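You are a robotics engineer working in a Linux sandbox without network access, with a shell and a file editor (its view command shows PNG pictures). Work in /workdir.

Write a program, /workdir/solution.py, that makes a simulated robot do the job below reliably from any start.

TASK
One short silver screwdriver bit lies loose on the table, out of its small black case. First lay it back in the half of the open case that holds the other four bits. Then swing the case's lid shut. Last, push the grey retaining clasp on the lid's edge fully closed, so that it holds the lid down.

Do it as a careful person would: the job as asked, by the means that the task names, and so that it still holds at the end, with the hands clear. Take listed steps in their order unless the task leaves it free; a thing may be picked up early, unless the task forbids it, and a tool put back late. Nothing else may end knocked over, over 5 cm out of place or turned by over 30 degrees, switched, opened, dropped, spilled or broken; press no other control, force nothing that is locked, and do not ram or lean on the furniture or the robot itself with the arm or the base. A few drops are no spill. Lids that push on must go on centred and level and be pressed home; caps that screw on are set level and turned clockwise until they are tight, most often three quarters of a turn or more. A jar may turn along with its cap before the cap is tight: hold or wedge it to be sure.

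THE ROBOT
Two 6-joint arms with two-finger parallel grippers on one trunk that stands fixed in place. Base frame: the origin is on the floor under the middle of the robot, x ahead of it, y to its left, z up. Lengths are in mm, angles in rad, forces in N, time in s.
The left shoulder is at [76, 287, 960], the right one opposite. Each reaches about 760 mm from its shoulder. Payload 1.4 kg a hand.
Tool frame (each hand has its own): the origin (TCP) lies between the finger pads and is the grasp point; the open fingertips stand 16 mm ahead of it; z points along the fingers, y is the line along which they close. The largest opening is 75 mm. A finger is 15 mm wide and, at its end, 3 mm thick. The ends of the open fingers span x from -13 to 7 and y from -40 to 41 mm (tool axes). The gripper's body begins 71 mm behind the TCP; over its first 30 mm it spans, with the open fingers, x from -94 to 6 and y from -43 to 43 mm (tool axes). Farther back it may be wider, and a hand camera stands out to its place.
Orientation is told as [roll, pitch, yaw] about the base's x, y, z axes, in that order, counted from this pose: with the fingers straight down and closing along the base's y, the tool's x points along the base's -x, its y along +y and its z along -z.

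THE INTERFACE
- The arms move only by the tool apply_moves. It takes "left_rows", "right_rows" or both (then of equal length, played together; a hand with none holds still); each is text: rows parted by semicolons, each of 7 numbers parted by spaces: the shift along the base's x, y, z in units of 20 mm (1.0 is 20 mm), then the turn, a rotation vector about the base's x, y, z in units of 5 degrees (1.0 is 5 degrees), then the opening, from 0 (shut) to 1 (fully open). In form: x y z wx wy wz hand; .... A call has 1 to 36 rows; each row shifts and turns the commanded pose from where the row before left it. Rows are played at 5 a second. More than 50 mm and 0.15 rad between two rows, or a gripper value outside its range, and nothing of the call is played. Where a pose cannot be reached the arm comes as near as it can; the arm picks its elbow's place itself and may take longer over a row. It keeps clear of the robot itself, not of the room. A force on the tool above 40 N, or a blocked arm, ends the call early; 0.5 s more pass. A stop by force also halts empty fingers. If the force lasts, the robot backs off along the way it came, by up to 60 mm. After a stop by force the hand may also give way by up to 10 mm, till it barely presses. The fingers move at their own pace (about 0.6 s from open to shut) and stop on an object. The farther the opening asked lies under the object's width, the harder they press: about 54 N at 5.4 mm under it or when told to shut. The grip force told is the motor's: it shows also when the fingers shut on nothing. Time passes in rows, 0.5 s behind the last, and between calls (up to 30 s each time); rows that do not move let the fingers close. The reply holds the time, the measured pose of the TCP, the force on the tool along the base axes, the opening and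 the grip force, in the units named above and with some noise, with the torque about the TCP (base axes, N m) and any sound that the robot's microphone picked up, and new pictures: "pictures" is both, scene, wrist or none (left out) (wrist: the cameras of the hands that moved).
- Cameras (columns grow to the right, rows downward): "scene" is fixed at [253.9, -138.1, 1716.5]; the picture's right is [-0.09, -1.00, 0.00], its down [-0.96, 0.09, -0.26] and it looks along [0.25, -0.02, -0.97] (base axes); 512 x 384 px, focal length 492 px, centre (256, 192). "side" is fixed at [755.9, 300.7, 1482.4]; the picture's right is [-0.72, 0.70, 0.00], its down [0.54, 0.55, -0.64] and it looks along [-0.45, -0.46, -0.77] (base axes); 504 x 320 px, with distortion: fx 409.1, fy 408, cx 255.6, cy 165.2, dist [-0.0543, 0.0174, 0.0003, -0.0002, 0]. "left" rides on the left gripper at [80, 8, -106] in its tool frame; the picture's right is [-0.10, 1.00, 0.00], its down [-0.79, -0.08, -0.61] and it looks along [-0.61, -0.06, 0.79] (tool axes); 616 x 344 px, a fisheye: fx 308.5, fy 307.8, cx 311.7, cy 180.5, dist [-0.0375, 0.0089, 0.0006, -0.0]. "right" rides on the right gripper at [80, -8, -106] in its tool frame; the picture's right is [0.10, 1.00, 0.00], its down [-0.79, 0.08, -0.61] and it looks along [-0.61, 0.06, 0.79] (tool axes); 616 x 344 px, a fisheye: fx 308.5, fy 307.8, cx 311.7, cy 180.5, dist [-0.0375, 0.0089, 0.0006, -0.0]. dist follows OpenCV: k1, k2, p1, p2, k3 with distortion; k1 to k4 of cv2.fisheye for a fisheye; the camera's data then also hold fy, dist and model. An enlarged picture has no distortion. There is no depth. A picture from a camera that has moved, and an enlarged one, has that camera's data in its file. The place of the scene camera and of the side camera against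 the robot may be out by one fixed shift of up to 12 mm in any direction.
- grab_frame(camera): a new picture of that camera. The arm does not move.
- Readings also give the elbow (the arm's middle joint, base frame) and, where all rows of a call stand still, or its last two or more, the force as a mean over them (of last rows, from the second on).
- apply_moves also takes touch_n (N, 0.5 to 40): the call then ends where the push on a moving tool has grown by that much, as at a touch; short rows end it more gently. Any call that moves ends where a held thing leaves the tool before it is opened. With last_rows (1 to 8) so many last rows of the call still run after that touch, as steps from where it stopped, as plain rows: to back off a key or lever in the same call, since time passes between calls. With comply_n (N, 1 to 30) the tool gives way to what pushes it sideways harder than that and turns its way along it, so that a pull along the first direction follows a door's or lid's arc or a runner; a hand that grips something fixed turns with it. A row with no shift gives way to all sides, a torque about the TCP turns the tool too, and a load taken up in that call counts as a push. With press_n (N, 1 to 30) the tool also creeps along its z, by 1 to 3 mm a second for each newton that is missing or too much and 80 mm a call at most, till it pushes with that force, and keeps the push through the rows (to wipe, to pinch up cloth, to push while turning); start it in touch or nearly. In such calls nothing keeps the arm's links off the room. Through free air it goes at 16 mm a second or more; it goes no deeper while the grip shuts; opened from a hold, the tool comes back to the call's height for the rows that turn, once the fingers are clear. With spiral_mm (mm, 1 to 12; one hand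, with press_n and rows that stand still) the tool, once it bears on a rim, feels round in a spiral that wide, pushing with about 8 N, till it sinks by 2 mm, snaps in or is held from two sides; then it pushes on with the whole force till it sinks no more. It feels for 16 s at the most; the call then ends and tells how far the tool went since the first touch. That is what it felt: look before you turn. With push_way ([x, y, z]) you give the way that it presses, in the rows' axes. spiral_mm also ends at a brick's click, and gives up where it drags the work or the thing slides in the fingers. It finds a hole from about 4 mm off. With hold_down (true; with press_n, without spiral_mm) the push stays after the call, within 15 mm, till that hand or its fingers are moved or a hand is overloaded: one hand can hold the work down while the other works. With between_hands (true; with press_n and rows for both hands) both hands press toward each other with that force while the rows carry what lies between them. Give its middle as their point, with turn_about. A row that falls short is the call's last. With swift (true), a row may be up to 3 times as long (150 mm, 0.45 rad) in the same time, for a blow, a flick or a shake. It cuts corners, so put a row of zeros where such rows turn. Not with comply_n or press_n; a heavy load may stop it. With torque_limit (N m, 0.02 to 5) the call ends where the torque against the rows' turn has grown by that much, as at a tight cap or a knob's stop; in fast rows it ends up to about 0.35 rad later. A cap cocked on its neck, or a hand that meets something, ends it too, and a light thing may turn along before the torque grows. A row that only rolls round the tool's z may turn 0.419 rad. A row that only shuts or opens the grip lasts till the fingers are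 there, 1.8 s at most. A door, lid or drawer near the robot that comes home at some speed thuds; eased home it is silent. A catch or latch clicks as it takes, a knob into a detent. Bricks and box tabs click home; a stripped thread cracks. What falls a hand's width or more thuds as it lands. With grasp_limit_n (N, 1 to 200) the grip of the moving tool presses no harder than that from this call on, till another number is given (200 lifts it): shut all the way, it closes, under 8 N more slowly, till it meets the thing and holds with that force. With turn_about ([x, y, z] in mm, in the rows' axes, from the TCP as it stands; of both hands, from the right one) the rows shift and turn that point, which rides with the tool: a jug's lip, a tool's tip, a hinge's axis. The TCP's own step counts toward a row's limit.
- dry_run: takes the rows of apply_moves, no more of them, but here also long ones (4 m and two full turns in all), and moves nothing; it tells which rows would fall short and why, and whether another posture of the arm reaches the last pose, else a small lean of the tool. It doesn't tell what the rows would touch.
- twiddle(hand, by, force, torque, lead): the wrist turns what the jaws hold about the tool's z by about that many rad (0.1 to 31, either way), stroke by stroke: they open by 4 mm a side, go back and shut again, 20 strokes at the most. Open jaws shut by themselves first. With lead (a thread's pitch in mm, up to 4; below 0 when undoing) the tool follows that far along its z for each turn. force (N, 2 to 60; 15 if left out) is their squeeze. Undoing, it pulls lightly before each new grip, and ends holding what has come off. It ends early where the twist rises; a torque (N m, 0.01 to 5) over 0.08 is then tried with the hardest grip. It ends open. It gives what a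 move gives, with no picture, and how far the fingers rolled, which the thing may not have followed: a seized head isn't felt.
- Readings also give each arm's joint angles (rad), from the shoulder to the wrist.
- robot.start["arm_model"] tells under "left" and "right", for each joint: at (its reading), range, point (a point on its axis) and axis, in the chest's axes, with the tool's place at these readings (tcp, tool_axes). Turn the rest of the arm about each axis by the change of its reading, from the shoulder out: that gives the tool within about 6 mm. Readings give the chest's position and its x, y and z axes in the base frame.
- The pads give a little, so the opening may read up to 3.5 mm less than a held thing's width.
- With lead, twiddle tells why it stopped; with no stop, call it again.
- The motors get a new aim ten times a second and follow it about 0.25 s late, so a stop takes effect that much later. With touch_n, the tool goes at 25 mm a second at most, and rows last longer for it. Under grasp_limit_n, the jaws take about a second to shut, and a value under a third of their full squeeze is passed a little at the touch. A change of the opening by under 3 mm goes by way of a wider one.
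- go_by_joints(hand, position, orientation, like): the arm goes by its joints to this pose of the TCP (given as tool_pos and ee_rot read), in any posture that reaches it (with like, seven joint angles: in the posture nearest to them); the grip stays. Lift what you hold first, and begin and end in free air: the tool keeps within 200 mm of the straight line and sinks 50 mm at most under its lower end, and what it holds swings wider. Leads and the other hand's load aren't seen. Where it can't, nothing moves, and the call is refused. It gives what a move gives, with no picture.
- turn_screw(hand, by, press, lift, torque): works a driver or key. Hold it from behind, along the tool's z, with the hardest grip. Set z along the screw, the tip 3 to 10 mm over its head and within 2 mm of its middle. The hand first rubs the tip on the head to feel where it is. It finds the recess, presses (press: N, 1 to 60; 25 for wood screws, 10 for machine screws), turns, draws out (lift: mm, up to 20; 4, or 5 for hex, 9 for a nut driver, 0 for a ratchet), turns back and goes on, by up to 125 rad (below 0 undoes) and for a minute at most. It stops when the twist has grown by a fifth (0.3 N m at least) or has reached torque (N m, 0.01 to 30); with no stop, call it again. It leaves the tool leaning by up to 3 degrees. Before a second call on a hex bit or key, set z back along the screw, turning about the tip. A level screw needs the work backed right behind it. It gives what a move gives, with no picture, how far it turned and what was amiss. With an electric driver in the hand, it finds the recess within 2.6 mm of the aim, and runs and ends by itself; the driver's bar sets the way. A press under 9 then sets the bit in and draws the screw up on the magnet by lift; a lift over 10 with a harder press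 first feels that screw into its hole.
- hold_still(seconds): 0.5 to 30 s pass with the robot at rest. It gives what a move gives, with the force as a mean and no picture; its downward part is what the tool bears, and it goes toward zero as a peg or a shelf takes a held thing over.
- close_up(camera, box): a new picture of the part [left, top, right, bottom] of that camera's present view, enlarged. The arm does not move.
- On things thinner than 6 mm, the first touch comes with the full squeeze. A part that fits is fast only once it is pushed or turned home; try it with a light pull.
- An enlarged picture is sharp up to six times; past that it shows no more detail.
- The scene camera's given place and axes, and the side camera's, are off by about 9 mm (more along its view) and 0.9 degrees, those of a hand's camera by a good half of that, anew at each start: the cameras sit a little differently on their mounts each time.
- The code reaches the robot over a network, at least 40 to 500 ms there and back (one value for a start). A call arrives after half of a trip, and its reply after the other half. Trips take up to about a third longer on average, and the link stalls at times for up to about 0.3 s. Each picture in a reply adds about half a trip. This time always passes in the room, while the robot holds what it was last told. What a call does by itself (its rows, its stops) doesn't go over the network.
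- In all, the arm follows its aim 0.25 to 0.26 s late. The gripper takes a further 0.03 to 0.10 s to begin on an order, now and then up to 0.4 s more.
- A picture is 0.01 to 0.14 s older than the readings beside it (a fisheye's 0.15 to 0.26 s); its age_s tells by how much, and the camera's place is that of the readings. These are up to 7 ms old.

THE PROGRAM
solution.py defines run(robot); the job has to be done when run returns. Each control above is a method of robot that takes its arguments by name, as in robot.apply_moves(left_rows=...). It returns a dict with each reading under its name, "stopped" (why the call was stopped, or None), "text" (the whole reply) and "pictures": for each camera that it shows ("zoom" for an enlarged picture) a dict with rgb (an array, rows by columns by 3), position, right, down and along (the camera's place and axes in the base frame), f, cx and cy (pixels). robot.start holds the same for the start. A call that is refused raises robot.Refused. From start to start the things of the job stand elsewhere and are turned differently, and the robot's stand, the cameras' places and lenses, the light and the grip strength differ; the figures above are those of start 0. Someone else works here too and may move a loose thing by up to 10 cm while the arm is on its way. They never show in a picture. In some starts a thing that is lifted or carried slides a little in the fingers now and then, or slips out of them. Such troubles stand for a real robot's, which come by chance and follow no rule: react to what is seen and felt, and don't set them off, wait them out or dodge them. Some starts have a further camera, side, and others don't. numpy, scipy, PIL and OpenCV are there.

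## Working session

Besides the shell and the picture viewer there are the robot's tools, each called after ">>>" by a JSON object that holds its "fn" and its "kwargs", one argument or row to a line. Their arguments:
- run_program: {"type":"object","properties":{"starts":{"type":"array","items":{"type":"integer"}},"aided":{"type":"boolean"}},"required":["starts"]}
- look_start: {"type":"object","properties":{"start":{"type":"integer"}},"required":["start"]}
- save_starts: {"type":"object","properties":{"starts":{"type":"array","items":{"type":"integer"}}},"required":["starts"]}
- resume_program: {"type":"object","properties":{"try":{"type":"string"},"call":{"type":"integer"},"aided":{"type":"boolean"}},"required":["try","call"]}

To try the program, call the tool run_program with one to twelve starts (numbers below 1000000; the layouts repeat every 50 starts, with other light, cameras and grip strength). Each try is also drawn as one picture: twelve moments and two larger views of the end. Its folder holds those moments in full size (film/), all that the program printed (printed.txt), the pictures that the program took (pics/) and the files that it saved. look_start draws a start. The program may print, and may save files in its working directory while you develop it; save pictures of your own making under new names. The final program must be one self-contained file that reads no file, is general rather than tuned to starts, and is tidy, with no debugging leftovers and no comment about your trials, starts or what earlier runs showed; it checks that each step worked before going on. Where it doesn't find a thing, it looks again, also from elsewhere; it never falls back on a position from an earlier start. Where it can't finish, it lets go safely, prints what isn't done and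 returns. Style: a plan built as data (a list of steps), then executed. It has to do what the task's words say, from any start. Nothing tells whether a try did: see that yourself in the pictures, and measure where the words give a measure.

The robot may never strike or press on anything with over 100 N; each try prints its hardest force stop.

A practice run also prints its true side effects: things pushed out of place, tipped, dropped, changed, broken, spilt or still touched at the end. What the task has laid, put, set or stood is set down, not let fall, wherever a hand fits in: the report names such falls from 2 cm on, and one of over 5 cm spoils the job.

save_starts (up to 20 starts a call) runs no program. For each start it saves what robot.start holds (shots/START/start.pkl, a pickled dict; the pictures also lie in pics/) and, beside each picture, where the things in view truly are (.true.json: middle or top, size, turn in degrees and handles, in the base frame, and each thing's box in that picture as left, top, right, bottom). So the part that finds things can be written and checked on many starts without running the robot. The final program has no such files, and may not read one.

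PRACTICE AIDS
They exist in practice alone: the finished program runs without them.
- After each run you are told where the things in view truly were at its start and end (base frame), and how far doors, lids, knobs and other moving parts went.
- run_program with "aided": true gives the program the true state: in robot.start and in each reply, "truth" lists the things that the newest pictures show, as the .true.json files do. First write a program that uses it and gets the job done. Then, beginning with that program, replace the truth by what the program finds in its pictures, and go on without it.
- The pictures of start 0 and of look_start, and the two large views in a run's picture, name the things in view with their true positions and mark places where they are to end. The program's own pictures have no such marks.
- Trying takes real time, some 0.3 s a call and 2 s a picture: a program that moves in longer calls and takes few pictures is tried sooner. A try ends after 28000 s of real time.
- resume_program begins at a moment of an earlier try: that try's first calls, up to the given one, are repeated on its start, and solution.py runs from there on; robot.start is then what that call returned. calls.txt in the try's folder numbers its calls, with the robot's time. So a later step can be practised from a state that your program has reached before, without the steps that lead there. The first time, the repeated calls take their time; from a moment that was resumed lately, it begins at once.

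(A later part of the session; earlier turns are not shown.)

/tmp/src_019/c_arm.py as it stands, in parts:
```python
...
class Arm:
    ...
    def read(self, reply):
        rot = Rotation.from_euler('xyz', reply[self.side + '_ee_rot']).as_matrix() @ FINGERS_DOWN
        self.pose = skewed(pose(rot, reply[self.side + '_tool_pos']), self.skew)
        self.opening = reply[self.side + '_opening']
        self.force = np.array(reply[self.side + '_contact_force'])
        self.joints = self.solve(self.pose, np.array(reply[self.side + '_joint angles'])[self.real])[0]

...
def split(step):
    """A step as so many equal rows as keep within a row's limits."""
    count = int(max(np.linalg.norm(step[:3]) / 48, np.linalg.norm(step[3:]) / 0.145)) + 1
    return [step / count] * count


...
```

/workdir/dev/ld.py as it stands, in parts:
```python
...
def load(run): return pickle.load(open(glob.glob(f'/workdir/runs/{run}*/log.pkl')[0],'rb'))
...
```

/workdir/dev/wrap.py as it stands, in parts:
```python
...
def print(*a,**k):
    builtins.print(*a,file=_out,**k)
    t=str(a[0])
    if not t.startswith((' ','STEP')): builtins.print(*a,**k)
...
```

>>> {"fn": "run_program", "kwargs": {
  "starts": [120,121,122,123,124,125,126,127,128,129,130,131]
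}}

```text
start 120: the program ran to its end; ended at 188 s after 128 calls; force stops 0; side effects: none; picture: runs/020_start120/film.png
truly, at the start (base frame, mm): narrow slotted bit middle [384.0, -191.0, 803.0], turned 91.0 degrees; bit case top [450.0, -50.0, 803.0], turned -90.0 degrees; bit case lid middle [450.0, 19.0, 805.0], turned to -0.0 degrees (shut 180.0, open 0.0); bit case clasp middle [450.0, 64.0, 815.0], turned to -0.0 degrees (shut 90.0, open 0.0); small cross-head bit middle [435.0, -50.0, 807.0], turned -90.0 degrees; wide slotted bit middle [450.0, -50.0, 807.0], turned -90.0 degrees; bit case middle [450.0, -52.0, 809.0], turned -90.0 degrees; large cross-head bit middle [465.0, -50.0, 807.0], turned -90.0 degrees; hex bit middle [480.0, -50.0, 807.0], turned -90.0 degrees; ash test board middle [640.0, 270.0, 821.0], turned 0.0 degrees; guitar tone knob middle [620.0, -333.0, 853.0], turned to 150.0 degrees (shut 0.0, open 300.0); guitar volume knob middle [648.0, -349.0, 853.0], turned to 0.0 degrees (shut 0.0, open 300.0); sanding block middle [580.0, 410.0, 815.0], turned -10.0 degrees; pickup selector switch middle [677.0, -363.0, 858.0], turned to -28.0 degrees (shut -28.0, open 28.0)
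truly, at the end (base frame, mm): narrow slotted bit middle [420.0, -50.0, 807.0], turned 92.0 degrees; bit case top [449.0, -49.0, 803.0], turned -89.0 degrees; bit case lid middle [449.0, -49.0, 831.0], turned to 180.0 degrees (shut 180.0, open 0.0); bit case clasp middle [450.0, -84.0, 810.0], turned to 90.0 degrees (shut 90.0, open 0.0); sanding block middle [580.0, 410.0, 815.0], turned -10.0 degrees; guitar tone knob middle [620.0, -333.0, 853.0], turned to 150.0 degrees (shut 0.0, open 300.0); guitar volume knob middle [648.0, -349.0, 853.0], turned to 0.0 degrees (shut 0.0, open 300.0); ash test board middle [640.0, 270.0, 821.0], turned 0.0 degrees; pickup selector switch middle [677.0, -363.0, 858.0], turned to -28.0 degrees (shut -28.0, open 28.0); yellow felt pad middle [670.0, 490.0, 823.0], turned -90.0 degrees; bit case middle [449.0, -51.0, 809.0], turned -89.0 degrees; small cross-head bit middle [434.0, -49.0, 807.0], turned -89.0 degrees; wide slotted bit middle [449.0, -49.0, 807.0], turned -89.0 degrees; large cross-head bit middle [464.0, -49.0, 807.0], turned -89.0 degrees; hex bit middle [479.0, -48.0, 807.0], turned -89.0 degrees; white felt pad middle [750.0, 400.0, 823.0], turned -90.0 degrees
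truly, parts that move: bit case lid turns from 180 (shut) to 0 (open) degrees: -0 at the start, -0 to 180 on the way, 180 at the end; bit case clasp turns from 90 (shut) to 0 (open) degrees: -0 at the start, -0 to 90.3 on the way, 90 at the end; guitar tone knob turns from 0 (shut) to 300 (open) degrees: 150 at the start, 150 to 150 on the way, 150 at the end; guitar volume knob turns from 0 (shut) to 300 (open) degrees: 0 at the start, 0 to 0 on the way, 0 at the end; pickup selector switch turns from -28 (shut) to 28 (open) degrees: -28 at the start, -28 to -28 on the way, -28 at the end
! 99 None ['heard: thud']
Done: the bit is in the case, the lid is shut and the clasp is closed.

start 121: the program ran to its end; ended at 185 s after 136 calls; force stops 0; side effects: none; picture: runs/020_start121/film.png
truly, at the start (base frame, mm): narrow slotted bit middle [352.0, 12.0, 803.0], turned 98.0 degrees; bit case top [450.0, 50.0, 803.0], turned -90.0 degrees; bit case lid middle [450.0, 119.0, 805.0], turned to -0.0 degrees (shut 180.0, open 0.0); bit case clasp middle [450.0, 164.0, 815.0], turned to -0.0 degrees (shut 90.0, open 0.0); small cross-head bit middle [435.0, 50.0, 807.0], turned -90.0 degrees; bit case middle [450.0, 48.0, 809.0], turned -90.0 degrees; wide slotted bit middle [450.0, 50.0, 807.0], turned -90.0 degrees; large cross-head bit middle [465.0, 50.0, 807.0], turned -90.0 degrees; hex bit middle [480.0, 50.0, 807.0], turned -90.0 degrees; ash test board middle [640.0, 370.0, 821.0], turned 0.0 degrees; sanding block middle [580.0, 510.0, 815.0], turned -10.0 degrees; guitar tone knob middle [620.0, -233.0, 853.0], turned to 150.0 degrees (shut 0.0, open 300.0)
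truly, at the end (base frame, mm): narrow slotted bit middle [419.0, 47.0, 807.0], turned 90.0 degrees; bit case top [451.0, 49.0, 803.0], turned -88.0 degrees; bit case lid middle [451.0, 49.0, 831.0], turned to 180.0 degrees (shut 180.0, open 0.0); bit case clasp middle [452.0, 14.0, 810.0], turned to 90.0 degrees (shut 90.0, open 0.0); sanding block middle [580.0, 510.0, 815.0], turned -10.0 degrees; ash test board middle [640.0, 370.0, 821.0], turned 0.0 degrees; guitar tone knob middle [620.0, -233.0, 853.0], turned to 150.0 degrees (shut 0.0, open 300.0); guitar volume knob middle [648.0, -249.0, 853.0], turned to 0.0 degrees (shut 0.0, open 300.0); small cross-head bit middle [438.0, 49.0, 807.0], turned -88.0 degrees; wide slotted bit middle [451.0, 48.0, 807.0], turned -89.0 degrees; bit case middle [451.0, 47.0, 809.0], turned -88.0 degrees; pickup selector switch middle [677.0, -263.0, 858.0], turned to -28.0 degrees (shut -28.0, open 28.0); large cross-head bit middle [472.0, 45.0, 813.0], turned -135.0 degrees; hex bit middle [484.0, 48.0, 807.0], turned -88.0 degrees; large screwdriver middle [770.0, -468.0, 817.0], turned 24.0 degrees; yellow felt pad middle [670.0, 590.0, 823.0], turned -90.0 degrees
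truly, parts that move: bit case lid turns from 180 (shut) to 0 (open) degrees: -0 at the start, -0 to 180 on the way, 180 at the end; bit case clasp turns from 90 (shut) to 0 (open) degrees: -0 at the start, -0 to 90.1 on the way, 90 at the end; guitar tone knob turns from 0 (shut) to 300 (open) degrees: 150 at the start, 150 to 150 on the way, 150 at the end; guitar volume knob turns from 0 (shut) to 300 (open) degrees: 0 at the start, 0 to 0 on the way, 0 at the end; pickup selector switch turns from -28 (shut) to 28 (open) degrees: -28 at the start, -28 to -28 on the way, -28 at the end
! 68 stopped in row 7 (right hand): the held thing left the tool; the commanded pose is now the measured one []
lay the bit in the case: the right arm was stopped: stopped in row 7 (right hand): the held thing left the tool; the commanded pose is now the measured one
! 105 None ['heard: thud']
Done: the bit is in the case, the lid is shut and the clasp is closed.

start 122: the program ran to its end; ended at 169 s after 116 calls; force stops 0; side effects: none; picture: runs/020_start122/film.png
truly, at the start (base frame, mm): narrow slotted bit middle [444.0, -216.0, 803.0], turned -40.0 degrees; bit case top [500.0, -50.0, 803.0], turned -90.0 degrees; bit case lid middle [500.0, 19.0, 805.0], turned to -0.0 degrees (shut 180.0, open 0.0); bit case clasp middle [500.0, 64.0, 815.0], turned to -0.0 degrees (shut 90.0, open 0.0); small cross-head bit middle [485.0, -50.0, 807.0], turned -90.0 degrees; wide slotted bit middle [500.0, -50.0, 807.0], turned -90.0 degrees; bit case middle [500.0, -52.0, 809.0], turned -90.0 degrees; large cross-head bit middle [515.0, -50.0, 807.0], turned -90.0 degrees; hex bit middle [530.0, -50.0, 807.0], turned -90.0 degrees
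truly, at the end (base frame, mm): narrow slotted bit middle [468.0, -52.0, 807.0], turned 91.0 degrees; bit case top [499.0, -50.0, 803.0], turned -89.0 degrees; bit case lid middle [499.0, -50.0, 831.0], turned to 180.0 degrees (shut 180.0, open 0.0); bit case clasp middle [500.0, -84.0, 810.0], turned to 90.0 degrees (shut 90.0, open 0.0); sanding block middle [630.0, 410.0, 815.0], turned -10.0 degrees; guitar tone knob middle [670.0, -333.0, 853.0], turned to 150.0 degrees (shut 0.0, open 300.0); guitar volume knob middle [698.0, -349.0, 853.0], turned to 0.0 degrees (shut 0.0, open 300.0); ash test board middle [690.0, 270.0, 821.0], turned 0.0 degrees; pickup selector switch middle [727.0, -363.0, 858.0], turned to -28.0 degrees (shut -28.0, open 28.0); yellow felt pad middle [720.0, 490.0, 823.0], turned -90.0 degrees; small cross-head bit middle [484.0, -50.0, 807.0], turned -89.0 degrees; bit case middle [499.0, -52.0, 809.0], turned -89.0 degrees; wide slotted bit middle [499.0, -50.0, 807.0], turned -89.0 degrees; large cross-head bit middle [515.0, -50.0, 807.0], turned -89.0 degrees; hex bit middle [530.0, -49.0, 807.0], turned -89.0 degrees; white felt pad middle [800.0, 400.0, 823.0], turned -90.0 degrees
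truly, parts that move: bit case lid turns from 180 (shut) to 0 (open) degrees: -0 at the start, -0 to 180 on the way, 180 at the end; bit case clasp turns from 90 (shut) to 0 (open) degrees: -0 at the start, -0 to 90.1 on the way, 90 at the end; guitar tone knob turns from 0 (shut) to 300 (open) degrees: 150 at the start, 150 to 150 on the way, 150 at the end; guitar volume knob turns from 0 (shut) to 300 (open) degrees: 0 at the start, 0 to 0 on the way, 0 at the end; pickup selector switch turns from -28 (shut) to 28 (open) degrees: -28 at the start, -28 to -28 on the way, -28 at the end
! 78 None ['heard: thud']
Done: the bit is in the case, the lid is shut and the clasp is closed.

start 123: the program ran to its end; ended at 179 s after 116 calls; force stops 0; side effects: none; picture: runs/020_start123/film.png
truly, at the start (base frame, mm): narrow slotted bit middle [430.0, -175.0, 803.0], turned -80.0 degrees; bit case top [550.0, -50.0, 803.0], turned -90.0 degrees; bit case lid middle [550.0, 19.0, 805.0], turned to -0.0 degrees (shut 180.0, open 0.0); bit case clasp middle [550.0, 64.0, 815.0], turned to -0.0 degrees (shut 90.0, open 0.0); small cross-head bit middle [535.0, -50.0, 807.0], turned -90.0 degrees; wide slotted bit middle [550.0, -50.0, 807.0], turned -90.0 degrees; bit case middle [550.0, -52.0, 809.0], turned -90.0 degrees; large cross-head bit middle [565.0, -50.0, 807.0], turned -90.0 degrees; hex bit middle [580.0, -50.0, 807.0], turned -90.0 degrees
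truly, at the end (base frame, mm): narrow slotted bit middle [517.0, -50.0, 807.0], turned -90.0 degrees; bit case top [550.0, -48.0, 803.0], turned -90.0 degrees; bit case lid middle [550.0, -48.0, 831.0], turned to 180.0 degrees (shut 180.0, open 0.0); bit case clasp middle [550.0, -83.0, 810.0], turned to 90.0 degrees (shut 90.0, open 0.0); sanding block middle [680.0, 410.0, 815.0], turned -10.0 degrees; guitar tone knob middle [720.0, -333.0, 853.0], turned to 150.0 degrees (shut 0.0, open 300.0); ash test board middle [740.0, 270.0, 821.0], turned 0.0 degrees; guitar volume knob middle [748.0, -349.0, 853.0], turned to 0.0 degrees (shut 0.0, open 300.0); small cross-head bit middle [535.0, -49.0, 807.0], turned -90.0 degrees; pickup selector switch middle [777.0, -363.0, 858.0], turned to -28.0 degrees (shut -28.0, open 28.0); bit case middle [550.0, -50.0, 809.0], turned -90.0 degrees; wide slotted bit middle [550.0, -49.0, 807.0], turned -90.0 degrees; yellow felt pad middle [770.0, 490.0, 823.0], turned -90.0 degrees; large cross-head bit middle [565.0, -48.0, 807.0], turned -90.0 degrees; hex bit middle [580.0, -48.0, 807.0], turned -90.0 degrees
truly, parts that move: bit case lid turns from 180 (shut) to 0 (open) degrees: -0 at the start, -0 to 180 on the way, 180 at the end; bit case clasp turns from 90 (shut) to 0 (open) degrees: -0 at the start, -0 to 90.1 on the way, 90 at the end; guitar tone knob turns from 0 (shut) to 300 (open) degrees: 150 at the start, 150 to 150 on the way, 150 at the end; guitar volume knob turns from 0 (shut) to 300 (open) degrees: 0 at the start, 0 to 0 on the way, 0 at the end; pickup selector switch turns from -28 (shut) to 28 (open) degrees: -28 at the start, -28 to -28 on the way, -28 at the end
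Done: the bit is in the case, the lid is shut and the clasp is closed.

start 124: the program ran to its end; ended at 238 s after 169 calls; force stops 0; side effects: none; picture: runs/020_start124/film.png
truly, at the start (base frame, mm): narrow slotted bit middle [454.0, -128.0, 803.0], turned -45.0 degrees; bit case top [500.0, 50.0, 803.0], turned -90.0 degrees; bit case lid middle [500.0, 119.0, 805.0], turned to -0.0 degrees (shut 180.0, open 0.0); bit case clasp middle [500.0, 164.0, 815.0], turned to -0.0 degrees (shut 90.0, open 0.0); small cross-head bit middle [485.0, 50.0, 807.0], turned -90.0 degrees; wide slotted bit middle [500.0, 50.0, 807.0], turned -90.0 degrees; bit case middle [500.0, 48.0, 809.0], turned -90.0 degrees; large cross-head bit middle [515.0, 50.0, 807.0], turned -90.0 degrees; hex bit middle [530.0, 50.0, 807.0], turned -90.0 degrees
truly, at the end (base frame, mm): narrow slotted bit middle [469.0, 48.0, 807.0], turned 91.0 degrees; bit case top [501.0, 50.0, 803.0], turned -89.0 degrees; bit case lid middle [501.0, 50.0, 831.0], turned to 180.0 degrees (shut 180.0, open 0.0); bit case clasp middle [501.0, 16.0, 810.0], turned to 90.0 degrees (shut 90.0, open 0.0); sanding block middle [630.0, 510.0, 815.0], turned -10.0 degrees; ash test board middle [690.0, 370.0, 821.0], turned 0.0 degrees; small cross-head bit middle [486.0, 50.0, 807.0], turned -89.0 degrees; wide slotted bit middle [501.0, 50.0, 807.0], turned -89.0 degrees; bit case middle [501.0, 48.0, 809.0], turned -89.0 degrees; guitar tone knob middle [670.0, -233.0, 853.0], turned to 150.0 degrees (shut 0.0, open 300.0); large cross-head bit middle [516.0, 51.0, 807.0], turned -89.0 degrees; hex bit middle [531.0, 51.0, 807.0], turned -89.0 degrees; guitar volume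 knob middle [698.0, -249.0, 853.0], turned to 0.0 degrees (shut 0.0, open 300.0); pickup selector switch middle [727.0, -263.0, 858.0], turned to -28.0 degrees (shut -28.0, open 28.0); yellow felt pad middle [720.0, 590.0, 823.0], turned -90.0 degrees; large screwdriver middle [820.0, -468.0, 817.0], turned 24.0 degrees
truly, parts that move: bit case lid turns from 180 (shut) to 0 (open) degrees: -0 at the start, -0 to 180 on the way, 180 at the end; bit case clasp turns from 90 (shut) to 0 (open) degrees: -0 at the start, -0 to 90.8 on the way, 90 at the end; guitar tone knob turns from 0 (shut) to 300 (open) degrees: 150 at the start, 150 to 150 on the way, 150 at the end; guitar volume knob turns from 0 (shut) to 300 (open) degrees: 0 at the start, 0 to 0 on the way, 0 at the end; pickup selector switch turns from -28 (shut) to 28 (open) degrees: -28 at the start, -28 to -28 on the way, -28 at the end
! 83 None ['heard: thud']
Done: the bit is in the case, the lid is shut and the clasp is closed.

start 125: the program ran to its end; ended at 192 s after 140 calls; force stops 0; side effects: none; picture: runs/020_start125/film.png
truly, at the start (base frame, mm): narrow slotted bit middle [403.0, -125.0, 803.0], turned 14.0 degrees; bit case top [500.0, 0.0, 803.0], turned -90.0 degrees; bit case lid middle [500.0, 69.0, 805.0], turned to -0.0 degrees (shut 180.0, open 0.0); bit case clasp middle [500.0, 114.0, 815.0], turned to -0.0 degrees (shut 90.0, open 0.0); small cross-head bit middle [485.0, 0.0, 807.0], turned -90.0 degrees; wide slotted bit middle [500.0, 0.0, 807.0], turned -90.0 degrees; bit case middle [500.0, -2.0, 809.0], turned -90.0 degrees; large cross-head bit middle [515.0, 0.0, 807.0], turned -90.0 degrees; hex bit middle [530.0, 0.0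, 807.0], turned -90.0 degrees
truly, at the end (base frame, mm): narrow slotted bit middle [469.0, 1.0, 807.0], turned 90.0 degrees; bit case top [500.0, 1.0, 803.0], turned -89.0 degrees; bit case lid middle [500.0, 1.0, 831.0], turned to 180.0 degrees (shut 180.0, open 0.0); bit case clasp middle [501.0, -33.0, 810.0], turned to 90.0 degrees (shut 90.0, open 0.0); sanding block middle [630.0, 460.0, 815.0], turned -10.0 degrees; ash test board middle [690.0, 320.0, 821.0], turned 0.0 degrees; guitar tone knob middle [670.0, -283.0, 853.0], turned to 150.0 degrees (shut 0.0, open 300.0); guitar volume knob middle [698.0, -299.0, 853.0], turned to 0.0 degrees (shut 0.0, open 300.0); pickup selector switch middle [727.0, -313.0, 858.0], turned to -28.0 degrees (shut -28.0, open 28.0); small cross-head bit middle [485.0, 1.0, 807.0], turned -89.0 degrees; yellow felt pad middle [720.0, 540.0, 823.0], turned -90.0 degrees; wide slotted bit middle [500.0, 1.0, 807.0], turned -89.0 degrees; bit case middle [501.0, -1.0, 809.0], turned -89.0 degrees; large cross-head bit middle [516.0, 2.0, 807.0], turned -89.0 degrees; hex bit middle [531.0, 2.0, 807.0], turned -89.0 degrees; large screwdriver middle [820.0, -518.0, 817.0], turned 24.0 degrees
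truly, parts that move: bit case lid turns from 180 (shut) to 0 (open) degrees: -0 at the start, -0 to 180 on the way, 180 at the end; bit case clasp turns from 90 (shut) to 0 (open) degrees: -0 at the start, -0 to 90.2 on the way, 90 at the end; guitar tone knob turns from 0 (shut) to 300 (open) degrees: 150 at the start, 150 to 150 on the way, 150 at the end; guitar volume knob turns from 0 (shut) to 300 (open) degrees: 0 at the start, 0 to 0 on the way, 0 at the end; pickup selector switch turns from -28 (shut) to 28 (open) degrees: -28 at the start, -28 to -28 on the way, -28 at the end; neck pickup slides from -3 (shut) to 2 (open) mm: -0 at the start, -0 to -0 on the way, -0 at the end
! 102 None ['heard: thud']
Done: the bit is in the case, the lid is shut and the clasp is closed.

start 126: the program ran to its end; ended at 225 s after 156 calls; force stops 0; side effects: none; picture: runs/020_start126/film.png
truly, at the start (base frame, mm): narrow slotted bit middle [416.0, -121.0, 803.0], turned -49.0 degrees; bit case top [550.0, 0.0, 803.0], turned -90.0 degrees; bit case lid middle [550.0, 69.0, 805.0], turned to -0.0 degrees (shut 180.0, open 0.0); bit case clasp middle [550.0, 114.0, 815.0], turned to -0.0 degrees (shut 90.0, open 0.0); small cross-head bit middle [535.0, 0.0, 807.0], turned -90.0 degrees; wide slotted bit middle [550.0, 0.0, 807.0], turned -90.0 degrees; bit case middle [550.0, -2.0, 809.0], turned -90.0 degrees; large cross-head bit middle [565.0, 0.0, 807.0], turned -90.0 degrees; hex bit middle [580.0, 0.0, 807.0], turned -90.0 degrees
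truly, at the end (base frame, mm): narrow slotted bit middle [519.0, 1.0, 807.0], turned -89.0 degrees; bit case top [550.0, 1.0, 803.0], turned -90.0 degrees; bit case lid middle [550.0, 1.0, 831.0], turned to 180.0 degrees (shut 180.0, open 0.0); bit case clasp middle [550.0, -33.0, 810.0], turned to 90.0 degrees (shut 90.0, open 0.0); sanding block middle [680.0, 460.0, 815.0], turned -10.0 degrees; ash test board middle [740.0, 320.0, 821.0], turned 0.0 degrees; guitar tone knob middle [720.0, -283.0, 853.0], turned to 150.0 degrees (shut 0.0, open 300.0); guitar volume knob middle [748.0, -299.0, 853.0], turned to 0.0 degrees (shut 0.0, open 300.0); small cross-head bit middle [535.0, 1.0, 807.0], turned -90.0 degrees; wide slotted bit middle [550.0, 1.0, 807.0], turned -90.0 degrees; bit case middle [550.0, 0.0, 809.0], turned -90.0 degrees; large cross-head bit middle [565.0, 1.0, 807.0], turned -90.0 degrees; hex bit middle [580.0, 1.0, 807.0], turned -90.0 degrees; pickup selector switch middle [777.0, -313.0, 858.0], turned to -28.0 degrees (shut -28.0, open 28.0); yellow felt pad middle [770.0, 540.0, 823.0], turned -90.0 degrees
truly, parts that move: bit case lid turns from 180 (shut) to 0 (open) degrees: -0 at the start, -0 to 180 on the way, 180 at the end; bit case clasp turns from 90 (shut) to 0 (open) degrees: -0 at the start, -0 to 90.1 on the way, 90 at the end; guitar tone knob turns from 0 (shut) to 300 (open) degrees: 150 at the start, 150 to 150 on the way, 150 at the end; guitar volume knob turns from 0 (shut) to 300 (open) degrees: 0 at the start, 0 to 0 on the way, 0 at the end; pickup selector switch turns from -28 (shut) to 28 (open) degrees: -28 at the start, -28 to -28 on the way, -28 at the end
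lay the bit in the case: the hand has lost sight of the bit
Done: the bit is in the case, the lid is shut and the clasp is closed.

start 127: the program ran to its end; ended at 232 s after 157 calls; force stops 0; side effects: none; picture: runs/020_start127/film.png
truly, at the start (base frame, mm): narrow slotted bit middle [332.0, -43.0, 803.0], turned 166.0 degrees; bit case top [500.0, 50.0, 803.0], turned -90.0 degrees; bit case lid middle [500.0, 119.0, 805.0], turned to -0.0 degrees (shut 180.0, open 0.0); bit case clasp middle [500.0, 164.0, 815.0], turned to -0.0 degrees (shut 90.0, open 0.0); small cross-head bit middle [485.0, 50.0, 807.0], turned -90.0 degrees; bit case middle [500.0, 48.0, 809.0], turned -90.0 degrees; wide slotted bit middle [500.0, 50.0, 807.0], turned -90.0 degrees; large cross-head bit middle [515.0, 50.0, 807.0], turned -90.0 degrees; hex bit middle [530.0, 50.0, 807.0], turned -90.0 degrees
truly, at the end (base frame, mm): narrow slotted bit middle [469.0, 50.0, 807.0], turned -90.0 degrees; bit case top [500.0, 50.0, 803.0], turned -90.0 degrees; bit case lid middle [500.0, 50.0, 831.0], turned to 180.0 degrees (shut 180.0, open 0.0); bit case clasp middle [500.0, 15.0, 810.0], turned to 90.0 degrees (shut 90.0, open 0.0); sanding block middle [630.0, 510.0, 815.0], turned -10.0 degrees; ash test board middle [690.0, 370.0, 821.0], turned 0.0 degrees; small cross-head bit middle [485.0, 50.0, 807.0], turned -90.0 degrees; guitar tone knob middle [670.0, -233.0, 853.0], turned to 150.0 degrees (shut 0.0, open 300.0); wide slotted bit middle [500.0, 50.0, 807.0], turned -90.0 degrees; bit case middle [500.0, 48.0, 809.0], turned -90.0 degrees; large cross-head bit middle [515.0, 50.0, 807.0], turned -90.0 degrees; hex bit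 middle [530.0, 50.0, 807.0], turned -90.0 degrees; guitar volume knob middle [698.0, -249.0, 853.0], turned to 0.0 degrees (shut 0.0, open 300.0); yellow felt pad middle [720.0, 590.0, 823.0], turned -90.0 degrees; large screwdriver middle [820.0, -468.0, 817.0], turned 24.0 degrees
truly, parts that move: bit case lid turns from 180 (shut) to 0 (open) degrees: -0 at the start, -0 to 180 on the way, 180 at the end; bit case clasp turns from 90 (shut) to 0 (open) degrees: -0 at the start, -0 to 90.2 on the way, 90 at the end; guitar tone knob turns from 0 (shut) to 300 (open) degrees: 150 at the start, 150 to 150 on the way, 150 at the end; guitar volume knob turns from 0 (shut) to 300 (open) degrees: 0 at the start, 0 to 0 on the way, 0 at the end; pickup selector switch turns from -28 (shut) to 28 (open) degrees: -28 at the start, -28 to -28 on the way, -28 at the end
Done: the bit is in the case, the lid is shut and the clasp is closed.

start 128: the program ran to its end; ended at 309 s after 206 calls; force stops 0; side effects: none; picture: runs/020_start128/film.png
truly, at the start (base frame, mm): narrow slotted bit middle [533.0, -184.0, 803.0], turned -42.0 degrees; bit case top [550.0, -50.0, 803.0], turned -90.0 degrees; bit case lid middle [550.0, 19.0, 805.0], turned to -0.0 degrees (shut 180.0, open 0.0); bit case clasp middle [550.0, 64.0, 815.0], turned to -0.0 degrees (shut 90.0, open 0.0); small cross-head bit middle [535.0, -50.0, 807.0], turned -90.0 degrees; wide slotted bit middle [550.0, -50.0, 807.0], turned -90.0 degrees; bit case middle [550.0, -52.0, 809.0], turned -90.0 degrees; large cross-head bit middle [565.0, -50.0, 807.0], turned -90.0 degrees; hex bit middle [580.0, -50.0, 807.0], turned -90.0 degrees
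truly, at the end (base frame, mm): narrow slotted bit middle [522.0, -50.0, 807.0], turned 91.0 degrees; bit case top [550.0, -49.0, 803.0], turned -89.0 degrees; bit case lid middle [550.0, -49.0, 831.0], turned to 180.0 degrees (shut 180.0, open 0.0); bit case clasp middle [550.0, -83.0, 810.0], turned to 90.0 degrees (shut 90.0, open 0.0); sanding block middle [680.0, 410.0, 815.0], turned -10.0 degrees; guitar tone knob middle [720.0, -333.0, 853.0], turned to 150.0 degrees (shut 0.0, open 300.0); ash test board middle [740.0, 270.0, 821.0], turned 0.0 degrees; guitar volume knob middle [748.0, -349.0, 853.0], turned to 0.0 degrees (shut 0.0, open 300.0); small cross-head bit middle [535.0, -49.0, 807.0], turned -89.0 degrees; bit case middle [550.0, -50.0, 809.0], turned -89.0 degrees; wide slotted bit middle [550.0, -49.0, 807.0], turned -89.0 degrees; large cross-head bit middle [565.0, -48.0, 807.0], turned -89.0 degrees; yellow felt pad middle [770.0, 490.0, 823.0], turned -90.0 degrees; hex bit middle [580.0, -48.0, 807.0], turned -89.0 degrees
truly, parts that move: bit case lid turns from 180 (shut) to 0 (open) degrees: -0 at the start, -0 to 180 on the way, 180 at the end; bit case clasp turns from 90 (shut) to 0 (open) degrees: -0 at the start, -0 to 90.5 on the way, 90 at the end; guitar tone knob turns from 0 (shut) to 300 (open) degrees: 150 at the start, 150 to 150 on the way, 150 at the end; guitar volume knob turns from 0 (shut) to 300 (open) degrees: 0 at the start, 0 to 0 on the way, 0 at the end; pickup selector switch turns from -28 (shut) to 28 (open) degrees: -28 at the start, -28 to -28 on the way, -28 at the end; neck pickup slides from -3 (shut) to 2 (open) mm: -0 at the start, -0 to -0 on the way, -0 at the end
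! 115 None ['heard: thud']
Done: the bit is in the case, the lid is shut and the clasp is closed.

start 129: the program ran to its end; ended at 196 s after 136 calls; force stops 0; side effects: none; picture: runs/020_start129/film.png
truly, at the start (base frame, mm): narrow slotted bit middle [382.0, 40.0, 803.0], turned -155.0 degrees; bit case top [500.0, 50.0, 803.0], turned -90.0 degrees; bit case lid middle [500.0, 119.0, 805.0], turned to -0.0 degrees (shut 180.0, open 0.0); bit case clasp middle [500.0, 164.0, 815.0], turned to -0.0 degrees (shut 90.0, open 0.0); small cross-head bit middle [485.0, 50.0, 807.0], turned -90.0 degrees; wide slotted bit middle [500.0, 50.0, 807.0], turned -90.0 degrees; bit case middle [500.0, 48.0, 809.0], turned -90.0 degrees; large cross-head bit middle [515.0, 50.0, 807.0], turned -90.0 degrees; hex bit middle [530.0, 50.0, 807.0], turned -90.0 degrees; ash test board middle [690.0, 370.0, 821.0], turned 0.0 degrees
truly, at the end (base frame, mm): narrow slotted bit middle [470.0, 54.0, 807.0], turned 90.0 degrees; bit case top [500.0, 52.0, 803.0], turned -90.0 degrees; bit case lid middle [500.0, 52.0, 831.0], turned to 180.0 degrees (shut 180.0, open 0.0); bit case clasp middle [500.0, 18.0, 810.0], turned to 90.0 degrees (shut 90.0, open 0.0); sanding block middle [630.0, 510.0, 815.0], turned -10.0 degrees; ash test board middle [690.0, 370.0, 821.0], turned 0.0 degrees; small cross-head bit middle [485.0, 52.0, 807.0], turned -90.0 degrees; wide slotted bit middle [500.0, 52.0, 807.0], turned -90.0 degrees; bit case middle [500.0, 50.0, 809.0], turned -90.0 degrees; large cross-head bit middle [515.0, 52.0, 807.0], turned -90.0 degrees; guitar tone knob middle [670.0, -233.0, 853.0], turned to 150.0 degrees (shut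 0.0, open 300.0); hex bit middle [530.0, 52.0, 807.0], turned -90.0 degrees; guitar volume knob middle [698.0, -249.0, 853.0], turned to 0.0 degrees (shut 0.0, open 300.0); pickup selector switch middle [727.0, -263.0, 858.0], turned to -28.0 degrees (shut -28.0, open 28.0); yellow felt pad middle [720.0, 590.0, 823.0], turned -90.0 degrees; large screwdriver middle [820.0, -468.0, 817.0], turned 24.0 degrees
truly, parts that move: bit case lid turns from 180 (shut) to 0 (open) degrees: -0 at the start, -0 to 180 on the way, 180 at the end; bit case clasp turns from 90 (shut) to 0 (open) degrees: -0 at the start, -0 to 90.2 on the way, 90 at the end; guitar tone knob turns from 0 (shut) to 300 (open) degrees: 150 at the start, 150 to 150 on the way, 150 at the end; guitar volume knob turns from 0 (shut) to 300 (open) degrees: 0 at the start, 0 to 0 on the way, 0 at the end; pickup selector switch turns from -28 (shut) to 28 (open) degrees: -28 at the start, -28 to -28 on the way, -28 at the end
lay the bit in the case: the hand has lost sight of the bit
! 96 None ['heard: thud']
Done: the bit is in the case, the lid is shut and the clasp is closed.

start 130: the program ran to its end; ended at 185 s after 114 calls; force stops 0; side effects: none; picture: runs/020_start130/film.png
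truly, at the start (base frame, mm): narrow slotted bit middle [372.0, -164.0, 803.0], turned 139.0 degrees; bit case top [450.0, 0.0, 803.0], turned -90.0 degrees; bit case lid middle [450.0, 69.0, 805.0], turned to -0.0 degrees (shut 180.0, open 0.0); bit case clasp middle [450.0, 114.0, 815.0], turned to -0.0 degrees (shut 90.0, open 0.0); small cross-head bit middle [435.0, 0.0, 807.0], turned -90.0 degrees; wide slotted bit middle [450.0, 0.0, 807.0], turned -90.0 degrees; bit case middle [450.0, -2.0, 809.0], turned -90.0 degrees; large cross-head bit middle [465.0, 0.0, 807.0], turned -90.0 degrees; hex bit middle [480.0, 0.0, 807.0], turned -90.0 degrees; guitar tone knob middle [620.0, -283.0, 853.0], turned to 150.0 degrees (shut 0.0, open 300.0); guitar volume knob middle [648.0, -299.0, 853.0], turned to 0.0 degrees (shut 0.0, open 300.0); ash test board middle [640.0, 320.0, 821.0], turned 0.0 degrees; pickup selector switch middle [678.0, -313.0, 858.0], turned to -28.0 degrees (shut -28.0, open 28.0)
truly, at the end (base frame, mm): narrow slotted bit middle [418.0, -2.0, 807.0], turned -89.0 degrees; bit case top [450.0, 1.0, 803.0], turned -89.0 degrees; bit case lid middle [450.0, 1.0, 831.0], turned to 180.0 degrees (shut 180.0, open 0.0); bit case clasp middle [451.0, -34.0, 810.0], turned to 90.0 degrees (shut 90.0, open 0.0); sanding block middle [580.0, 460.0, 815.0], turned -10.0 degrees; ash test board middle [640.0, 320.0, 821.0], turned 0.0 degrees; guitar tone knob middle [620.0, -283.0, 853.0], turned to 150.0 degrees (shut 0.0, open 300.0); guitar volume knob middle [648.0, -299.0, 853.0], turned to 0.0 degrees (shut 0.0, open 300.0); pickup selector switch middle [678.0, -313.0, 858.0], turned to -28.0 degrees (shut -28.0, open 28.0); yellow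 felt pad middle [670.0, 540.0, 823.0], turned -90.0 degrees; small cross-head bit middle [435.0, 0.0, 807.0], turned -89.0 degrees; wide slotted bit middle [450.0, 1.0, 807.0], turned -89.0 degrees; large cross-head bit middle [465.0, 1.0, 807.0], turned -89.0 degrees; bit case middle [450.0, -1.0, 809.0], turned -89.0 degrees; hex bit middle [480.0, 1.0, 807.0], turned -89.0 degrees; white felt pad middle [750.0, 450.0, 823.0], turned -90.0 degrees
truly, parts that move: bit case lid turns from 180 (shut) to 0 (open) degrees: -0 at the start, -0 to 180 on the way, 180 at the end; bit case clasp turns from 90 (shut) to 0 (open) degrees: -0 at the start, -0 to 90 on the way, 90 at the end; guitar tone knob turns from 0 (shut) to 300 (open) degrees: 150 at the start, 150 to 150 on the way, 150 at the end; guitar volume knob turns from 0 (shut) to 300 (open) degrees: 0 at the start, 0 to 0 on the way, 0 at the end; pickup selector switch turns from -28 (shut) to 28 (open) degrees: -28 at the start, -28 to -28 on the way, -28 at the end
Done: the bit is in the case, the lid is shut and the clasp is closed.

start 131: the program ran to its end; ended at 214 s after 141 calls; force stops 0; side effects: none; picture: runs/020_start131/film.png
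truly, at the start (base frame, mm): narrow slotted bit middle [484.0, -243.0, 803.0], turned -128.0 degrees; bit case top [500.0, -50.0, 803.0], turned -90.0 degrees; bit case lid middle [500.0, 19.0, 805.0], turned to -0.0 degrees (shut 180.0, open 0.0); bit case clasp middle [500.0, 64.0, 815.0], turned to -0.0 degrees (shut 90.0, open 0.0); small cross-head bit middle [485.0, -50.0, 807.0], turned -90.0 degrees; wide slotted bit middle [500.0, -50.0, 807.0], turned -90.0 degrees; bit case middle [500.0, -52.0, 809.0], turned -90.0 degrees; large cross-head bit middle [515.0, -50.0, 807.0], turned -90.0 degrees; hex bit middle [530.0, -50.0, 807.0], turned -90.0 degrees
truly, at the end (base frame, mm): narrow slotted bit middle [470.0, -53.0, 807.0], turned -90.0 degrees; bit case top [500.0, -51.0, 803.0], turned -89.0 degrees; bit case lid middle [500.0, -51.0, 831.0], turned to 180.0 degrees (shut 180.0, open 0.0); bit case clasp middle [501.0, -86.0, 810.0], turned to 90.0 degrees (shut 90.0, open 0.0); sanding block middle [630.0, 410.0, 815.0], turned -10.0 degrees; guitar tone knob middle [670.0, -333.0, 853.0], turned to 150.0 degrees (shut 0.0, open 300.0); guitar volume knob middle [698.0, -349.0, 853.0], turned to 0.0 degrees (shut 0.0, open 300.0); ash test board middle [690.0, 270.0, 821.0], turned 0.0 degrees; pickup selector switch middle [727.0, -363.0, 858.0], turned to -28.0 degrees (shut -28.0, open 28.0); yellow felt pad middle [720.0, 490.0, 823.0], turned -90.0 degrees; small cross-head bit middle [485.0, -52.0, 807.0], turned -89.0 degrees; bit case middle [500.0, -53.0, 809.0], turned -89.0 degrees; wide slotted bit middle [500.0, -51.0, 807.0], turned -89.0 degrees; large cross-head bit middle [515.0, -51.0, 807.0], turned -89.0 degrees; hex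 bit middle [530.0, -51.0, 807.0], turned -89.0 degrees; white felt pad middle [800.0, 400.0, 823.0], turned -90.0 degrees
truly, parts that move: bit case lid turns from 180 (shut) to 0 (open) degrees: -0 at the start, -0 to 180 on the way, 180 at the end; bit case clasp turns from 90 (shut) to 0 (open) degrees: -0 at the start, -0 to 90.2 on the way, 90 at the end; guitar tone knob turns from 0 (shut) to 300 (open) degrees: 150 at the start, 150 to 150 on the way, 150 at the end; guitar volume knob turns from 0 (shut) to 300 (open) degrees: 0 at the start, 0 to 0 on the way, 0 at the end; pickup selector switch turns from -28 (shut) to 28 (open) degrees: -28 at the start, -28 to -28 on the way, -28 at the end
lay the bit in the case: the hand has lost sight of the bit
! 110 None ['heard: thud']
Done: the bit is in the case, the lid is shut and the clasp is closed.
```

```bash
cd /workdir; cp -r src /tmp/src_020; sed -n 1,45p runs/020_start121/dbg.txt; python3 - <<'EOF'
exec(open('/workdir/dev/ld.py').read())
log=load('020_start121')
for n in range(40,72):
    name,a,r=log[n]
    print(n,name,a.get('camera',''),r.get('right_tool_pos',''),r.get('right_opening',''),r.get('right_contact_force',''),len(a.get('right_rows','').split(';')),r['stopped'] or '')
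EOF
```

```text
STEP find the case
  case scene [0.67]
  fit 1.00 266 lid 0 clasp -1 [442.6  55.5 788.5] yaw -0
  new shaft 0.15 None
STEP lay the bit in the case
  bit scene 0.69 [343.   18.4 803.2] 100.0
  plan right 10 0 -5 90
  right sees 0.94 192 lid 0 clasp 1 tip [-39.7  11.7  53.3] skew [ 0.5 -0.7  4. ]
  right sees 0.98 175 lid 0 clasp 0 tip [-30.5   1.5  53.7] skew [ 0.4 -0.6  4.2]
  hand finds bit 0.98
  hand sees bit 0.79 [73.6 31.4 59. ] 93.5 shaft -6.6 (0.95)
  plan right 10 0 -5 90
  hand sees bit 0.60 [-0.5 -2.5 36.1] 96.5 shaft -6.5 (0.63)
    touch [327.  -58.2 813.2] [0.  0.1 1.5]
    touch [327.8 -57.8 802.1] [0.9 0.5 2. ]
    touch [327.4 -57.5 800.7] [1.6 1.7 8.5]
    touch [327.5 -57.6 800.7] [1.5 1.7 8.9]
  hand sees bit 0.51 [-3.2  1.3 12.8] 95.0 shaft -6.8 (0.54)
  at bit -3.823417303761616 -1.361280402197167 -1.5908369184897002 floor 799.4567099325736 800.8416887007382
  hold 5.7
  hold 6.1
  hold 5.5
  held: prior -3.8 -1 shaft 6.0 (0.39) beyond 0.89
  right sees 0.84 166 lid 0 clasp 0 tip [-87.4  -1.4  32.2] skew [ 0.1 -1.4  3.6]
  right sees 0.99 130 lid 0 clasp 0 tip [-28.2  -1.8  23.5] skew [ 0.2 -0.7  3.9]
  hold 5.5
  held: prior -2.0 -1 shaft 6.0 (0.41) beyond 0.10
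  right sees 1.00 125 lid 0 clasp 0 tip [-27.4  -0.5  14.6] skew [ 0.3 -0.7  3.9]
  right sees 1.00 122 lid 0 clasp 0 tip [-30.2  -1.9   9.9] skew [ 0.3 -0.8  3.8]
  right sees 0.98 120 lid 0 clasp 0 tip [-28.7  -1.9  10.6] skew [ 0.3 -0.7  4.4]
  right sees 0.99 124 lid 0 clasp 0 tip [-30.5  -1.1  12.3] skew [ 0.3 -0.8  4.2]
  hold 5.5
  held: prior -2.0 -1 shaft 6.1 (0.40) beyond 0.11
! 68 stopped in row 7 (right hand): the held thing left the tool; the commanded pose is now the measured one []
lay the bit in the case: the right arm was stopped: stopped in row 7 (right hand): the held thing left the tool; the commanded pose is now the measured one
  fit 1.00 264 lid 0 clasp -1 [443.6  53.6 788.6] yaw 1
  new shaft 0.46 (array([-32.,  -8.]), 87)
STEP swing the lid shut
  slant right 0
  right sees 0.98 195 lid 0 clasp 0 tip [ 14.1 -51.9  71.1] skew [ 0.9 -4.1  3. ]
  right sees 0.86 180 lid 0 clasp -0 tip [ 19.8 -25.4  69.9] skew [ 1.1 -4.1  2.8]
  slant left 0
  left sees 0.87 177 lid 0 clasp 2 tip [-26.7 125.9  62.8] skew [ 0.8 -1.1 -0.3]
  left sees 0.88 188 lid 0 clasp 5 tip [-22.5 119.4  23.3] skew [ 1.  -1.4 -0.4]
  left sees 0.88 190 lid 0 clasp 5 tip [-21.5 122.5  26.3] skew [ 0.9 -1.4 -0.4]
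40 apply_moves  [418.5, 42.3, 831.6] 5.5 [3.9, 3.3, -0.1] 1 
41 apply_moves  [417.1, 41.7, 826.9] 5.5 [2.5, 2.5, 0.1] 1 
42 apply_moves  [418.9, 42.8, 833.0] 5.5 [-4.7, -6.5, -1.6] 1 
43 apply_moves  [419.5, 44.0, 831.5] 5.5 [4.9, 3.7, 0.5] 1 
44 close_up right    1 
45 apply_moves  [416.6, 41.6, 830.3] 5.5 [2.5, 1.5, -1.1] 1 
46 apply_moves  [419.8, 45.1, 830.2] 5.5 [-8.5, -9.4, 0.2] 1 
47 apply_moves  [419.5, 44.7, 828.5] 5.5 [4.2, 2.5, 1.2] 1 
48 apply_moves  [416.7, 41.8, 827.4] 5.5 [3.2, 3.3, -1.0] 1 
49 apply_moves  [416.4, 42.5, 827.5] 5.5 [1.3, 0.0, -1.4] 1 
50 apply_moves  [416.8, 43.0, 827.3] 5.5 [4.0, 3.3, -0.4] 1 
51 close_up right    1 
52 apply_moves  [414.6, 40.7, 827.6] 5.5 [-0.8, -1.1, -1.5] 1 
53 apply_moves  [417.2, 42.8, 831.5] 5.5 [-4.8, -5.9, -0.2] 2 
54 apply_moves  [418.2, 44.6, 829.5] 5.5 [-2.4, -3.9, 0.3] 1 
55 apply_moves  [418.6, 41.6, 827.9] 5.5 [4.8, 6.0, -0.9] 1 
56 apply_moves  [416.6, 43.1, 827.7] 5.5 [5.3, 5.9, -0.5] 1 
57 apply_moves  [416.7, 43.1, 827.7] 5.5 [3.4, 3.3, -0.9] 1 
58 close_up right    1 
59 apply_moves  [414.6, 42.7, 827.9] 5.5 [-2.3, -1.6, -2.4] 1 
60 apply_moves  [414.7, 43.2, 828.2] 5.5 [5.1, 5.3, 0.2] 1 
61 apply_moves  [416.5, 42.2, 831.1] 5.5 [-0.2, 0.5, -2.9] 1 
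62 apply_moves  [416.1, 44.9, 831.9] 5.5 [-3.6, -6.4, -0.7] 1 
63 apply_moves  [417.5, 43.4, 832.7] 5.5 [3.1, 3.8, -0.6] 1 
64 apply_moves  [415.0, 43.5, 829.4] 5.5 [3.0, 2.7, 0.0] 1 
65 close_up right    1 
66 close_up right    1 
67 apply_moves  [412.7, 41.2, 827.0] 15.6 [-1.7, -2.3, -1.6] 3 
68 apply_moves  [414.7, 41.5, 855.6] 14.1 [0.6, 0.8, 0.7] 8 stopped in row 7 (right hand): the held thing left the tool; the commanded pose is now the measured one
69 apply_moves  [411.1, 36.8, 883.0] 10.8 [0.5, 1.2, -4.2] 4 
70 apply_moves  [368.0, -409.8, 904.7] 55.4 [3.2, -2.3, 1.4] 17 
71 close_up scene    1 
```

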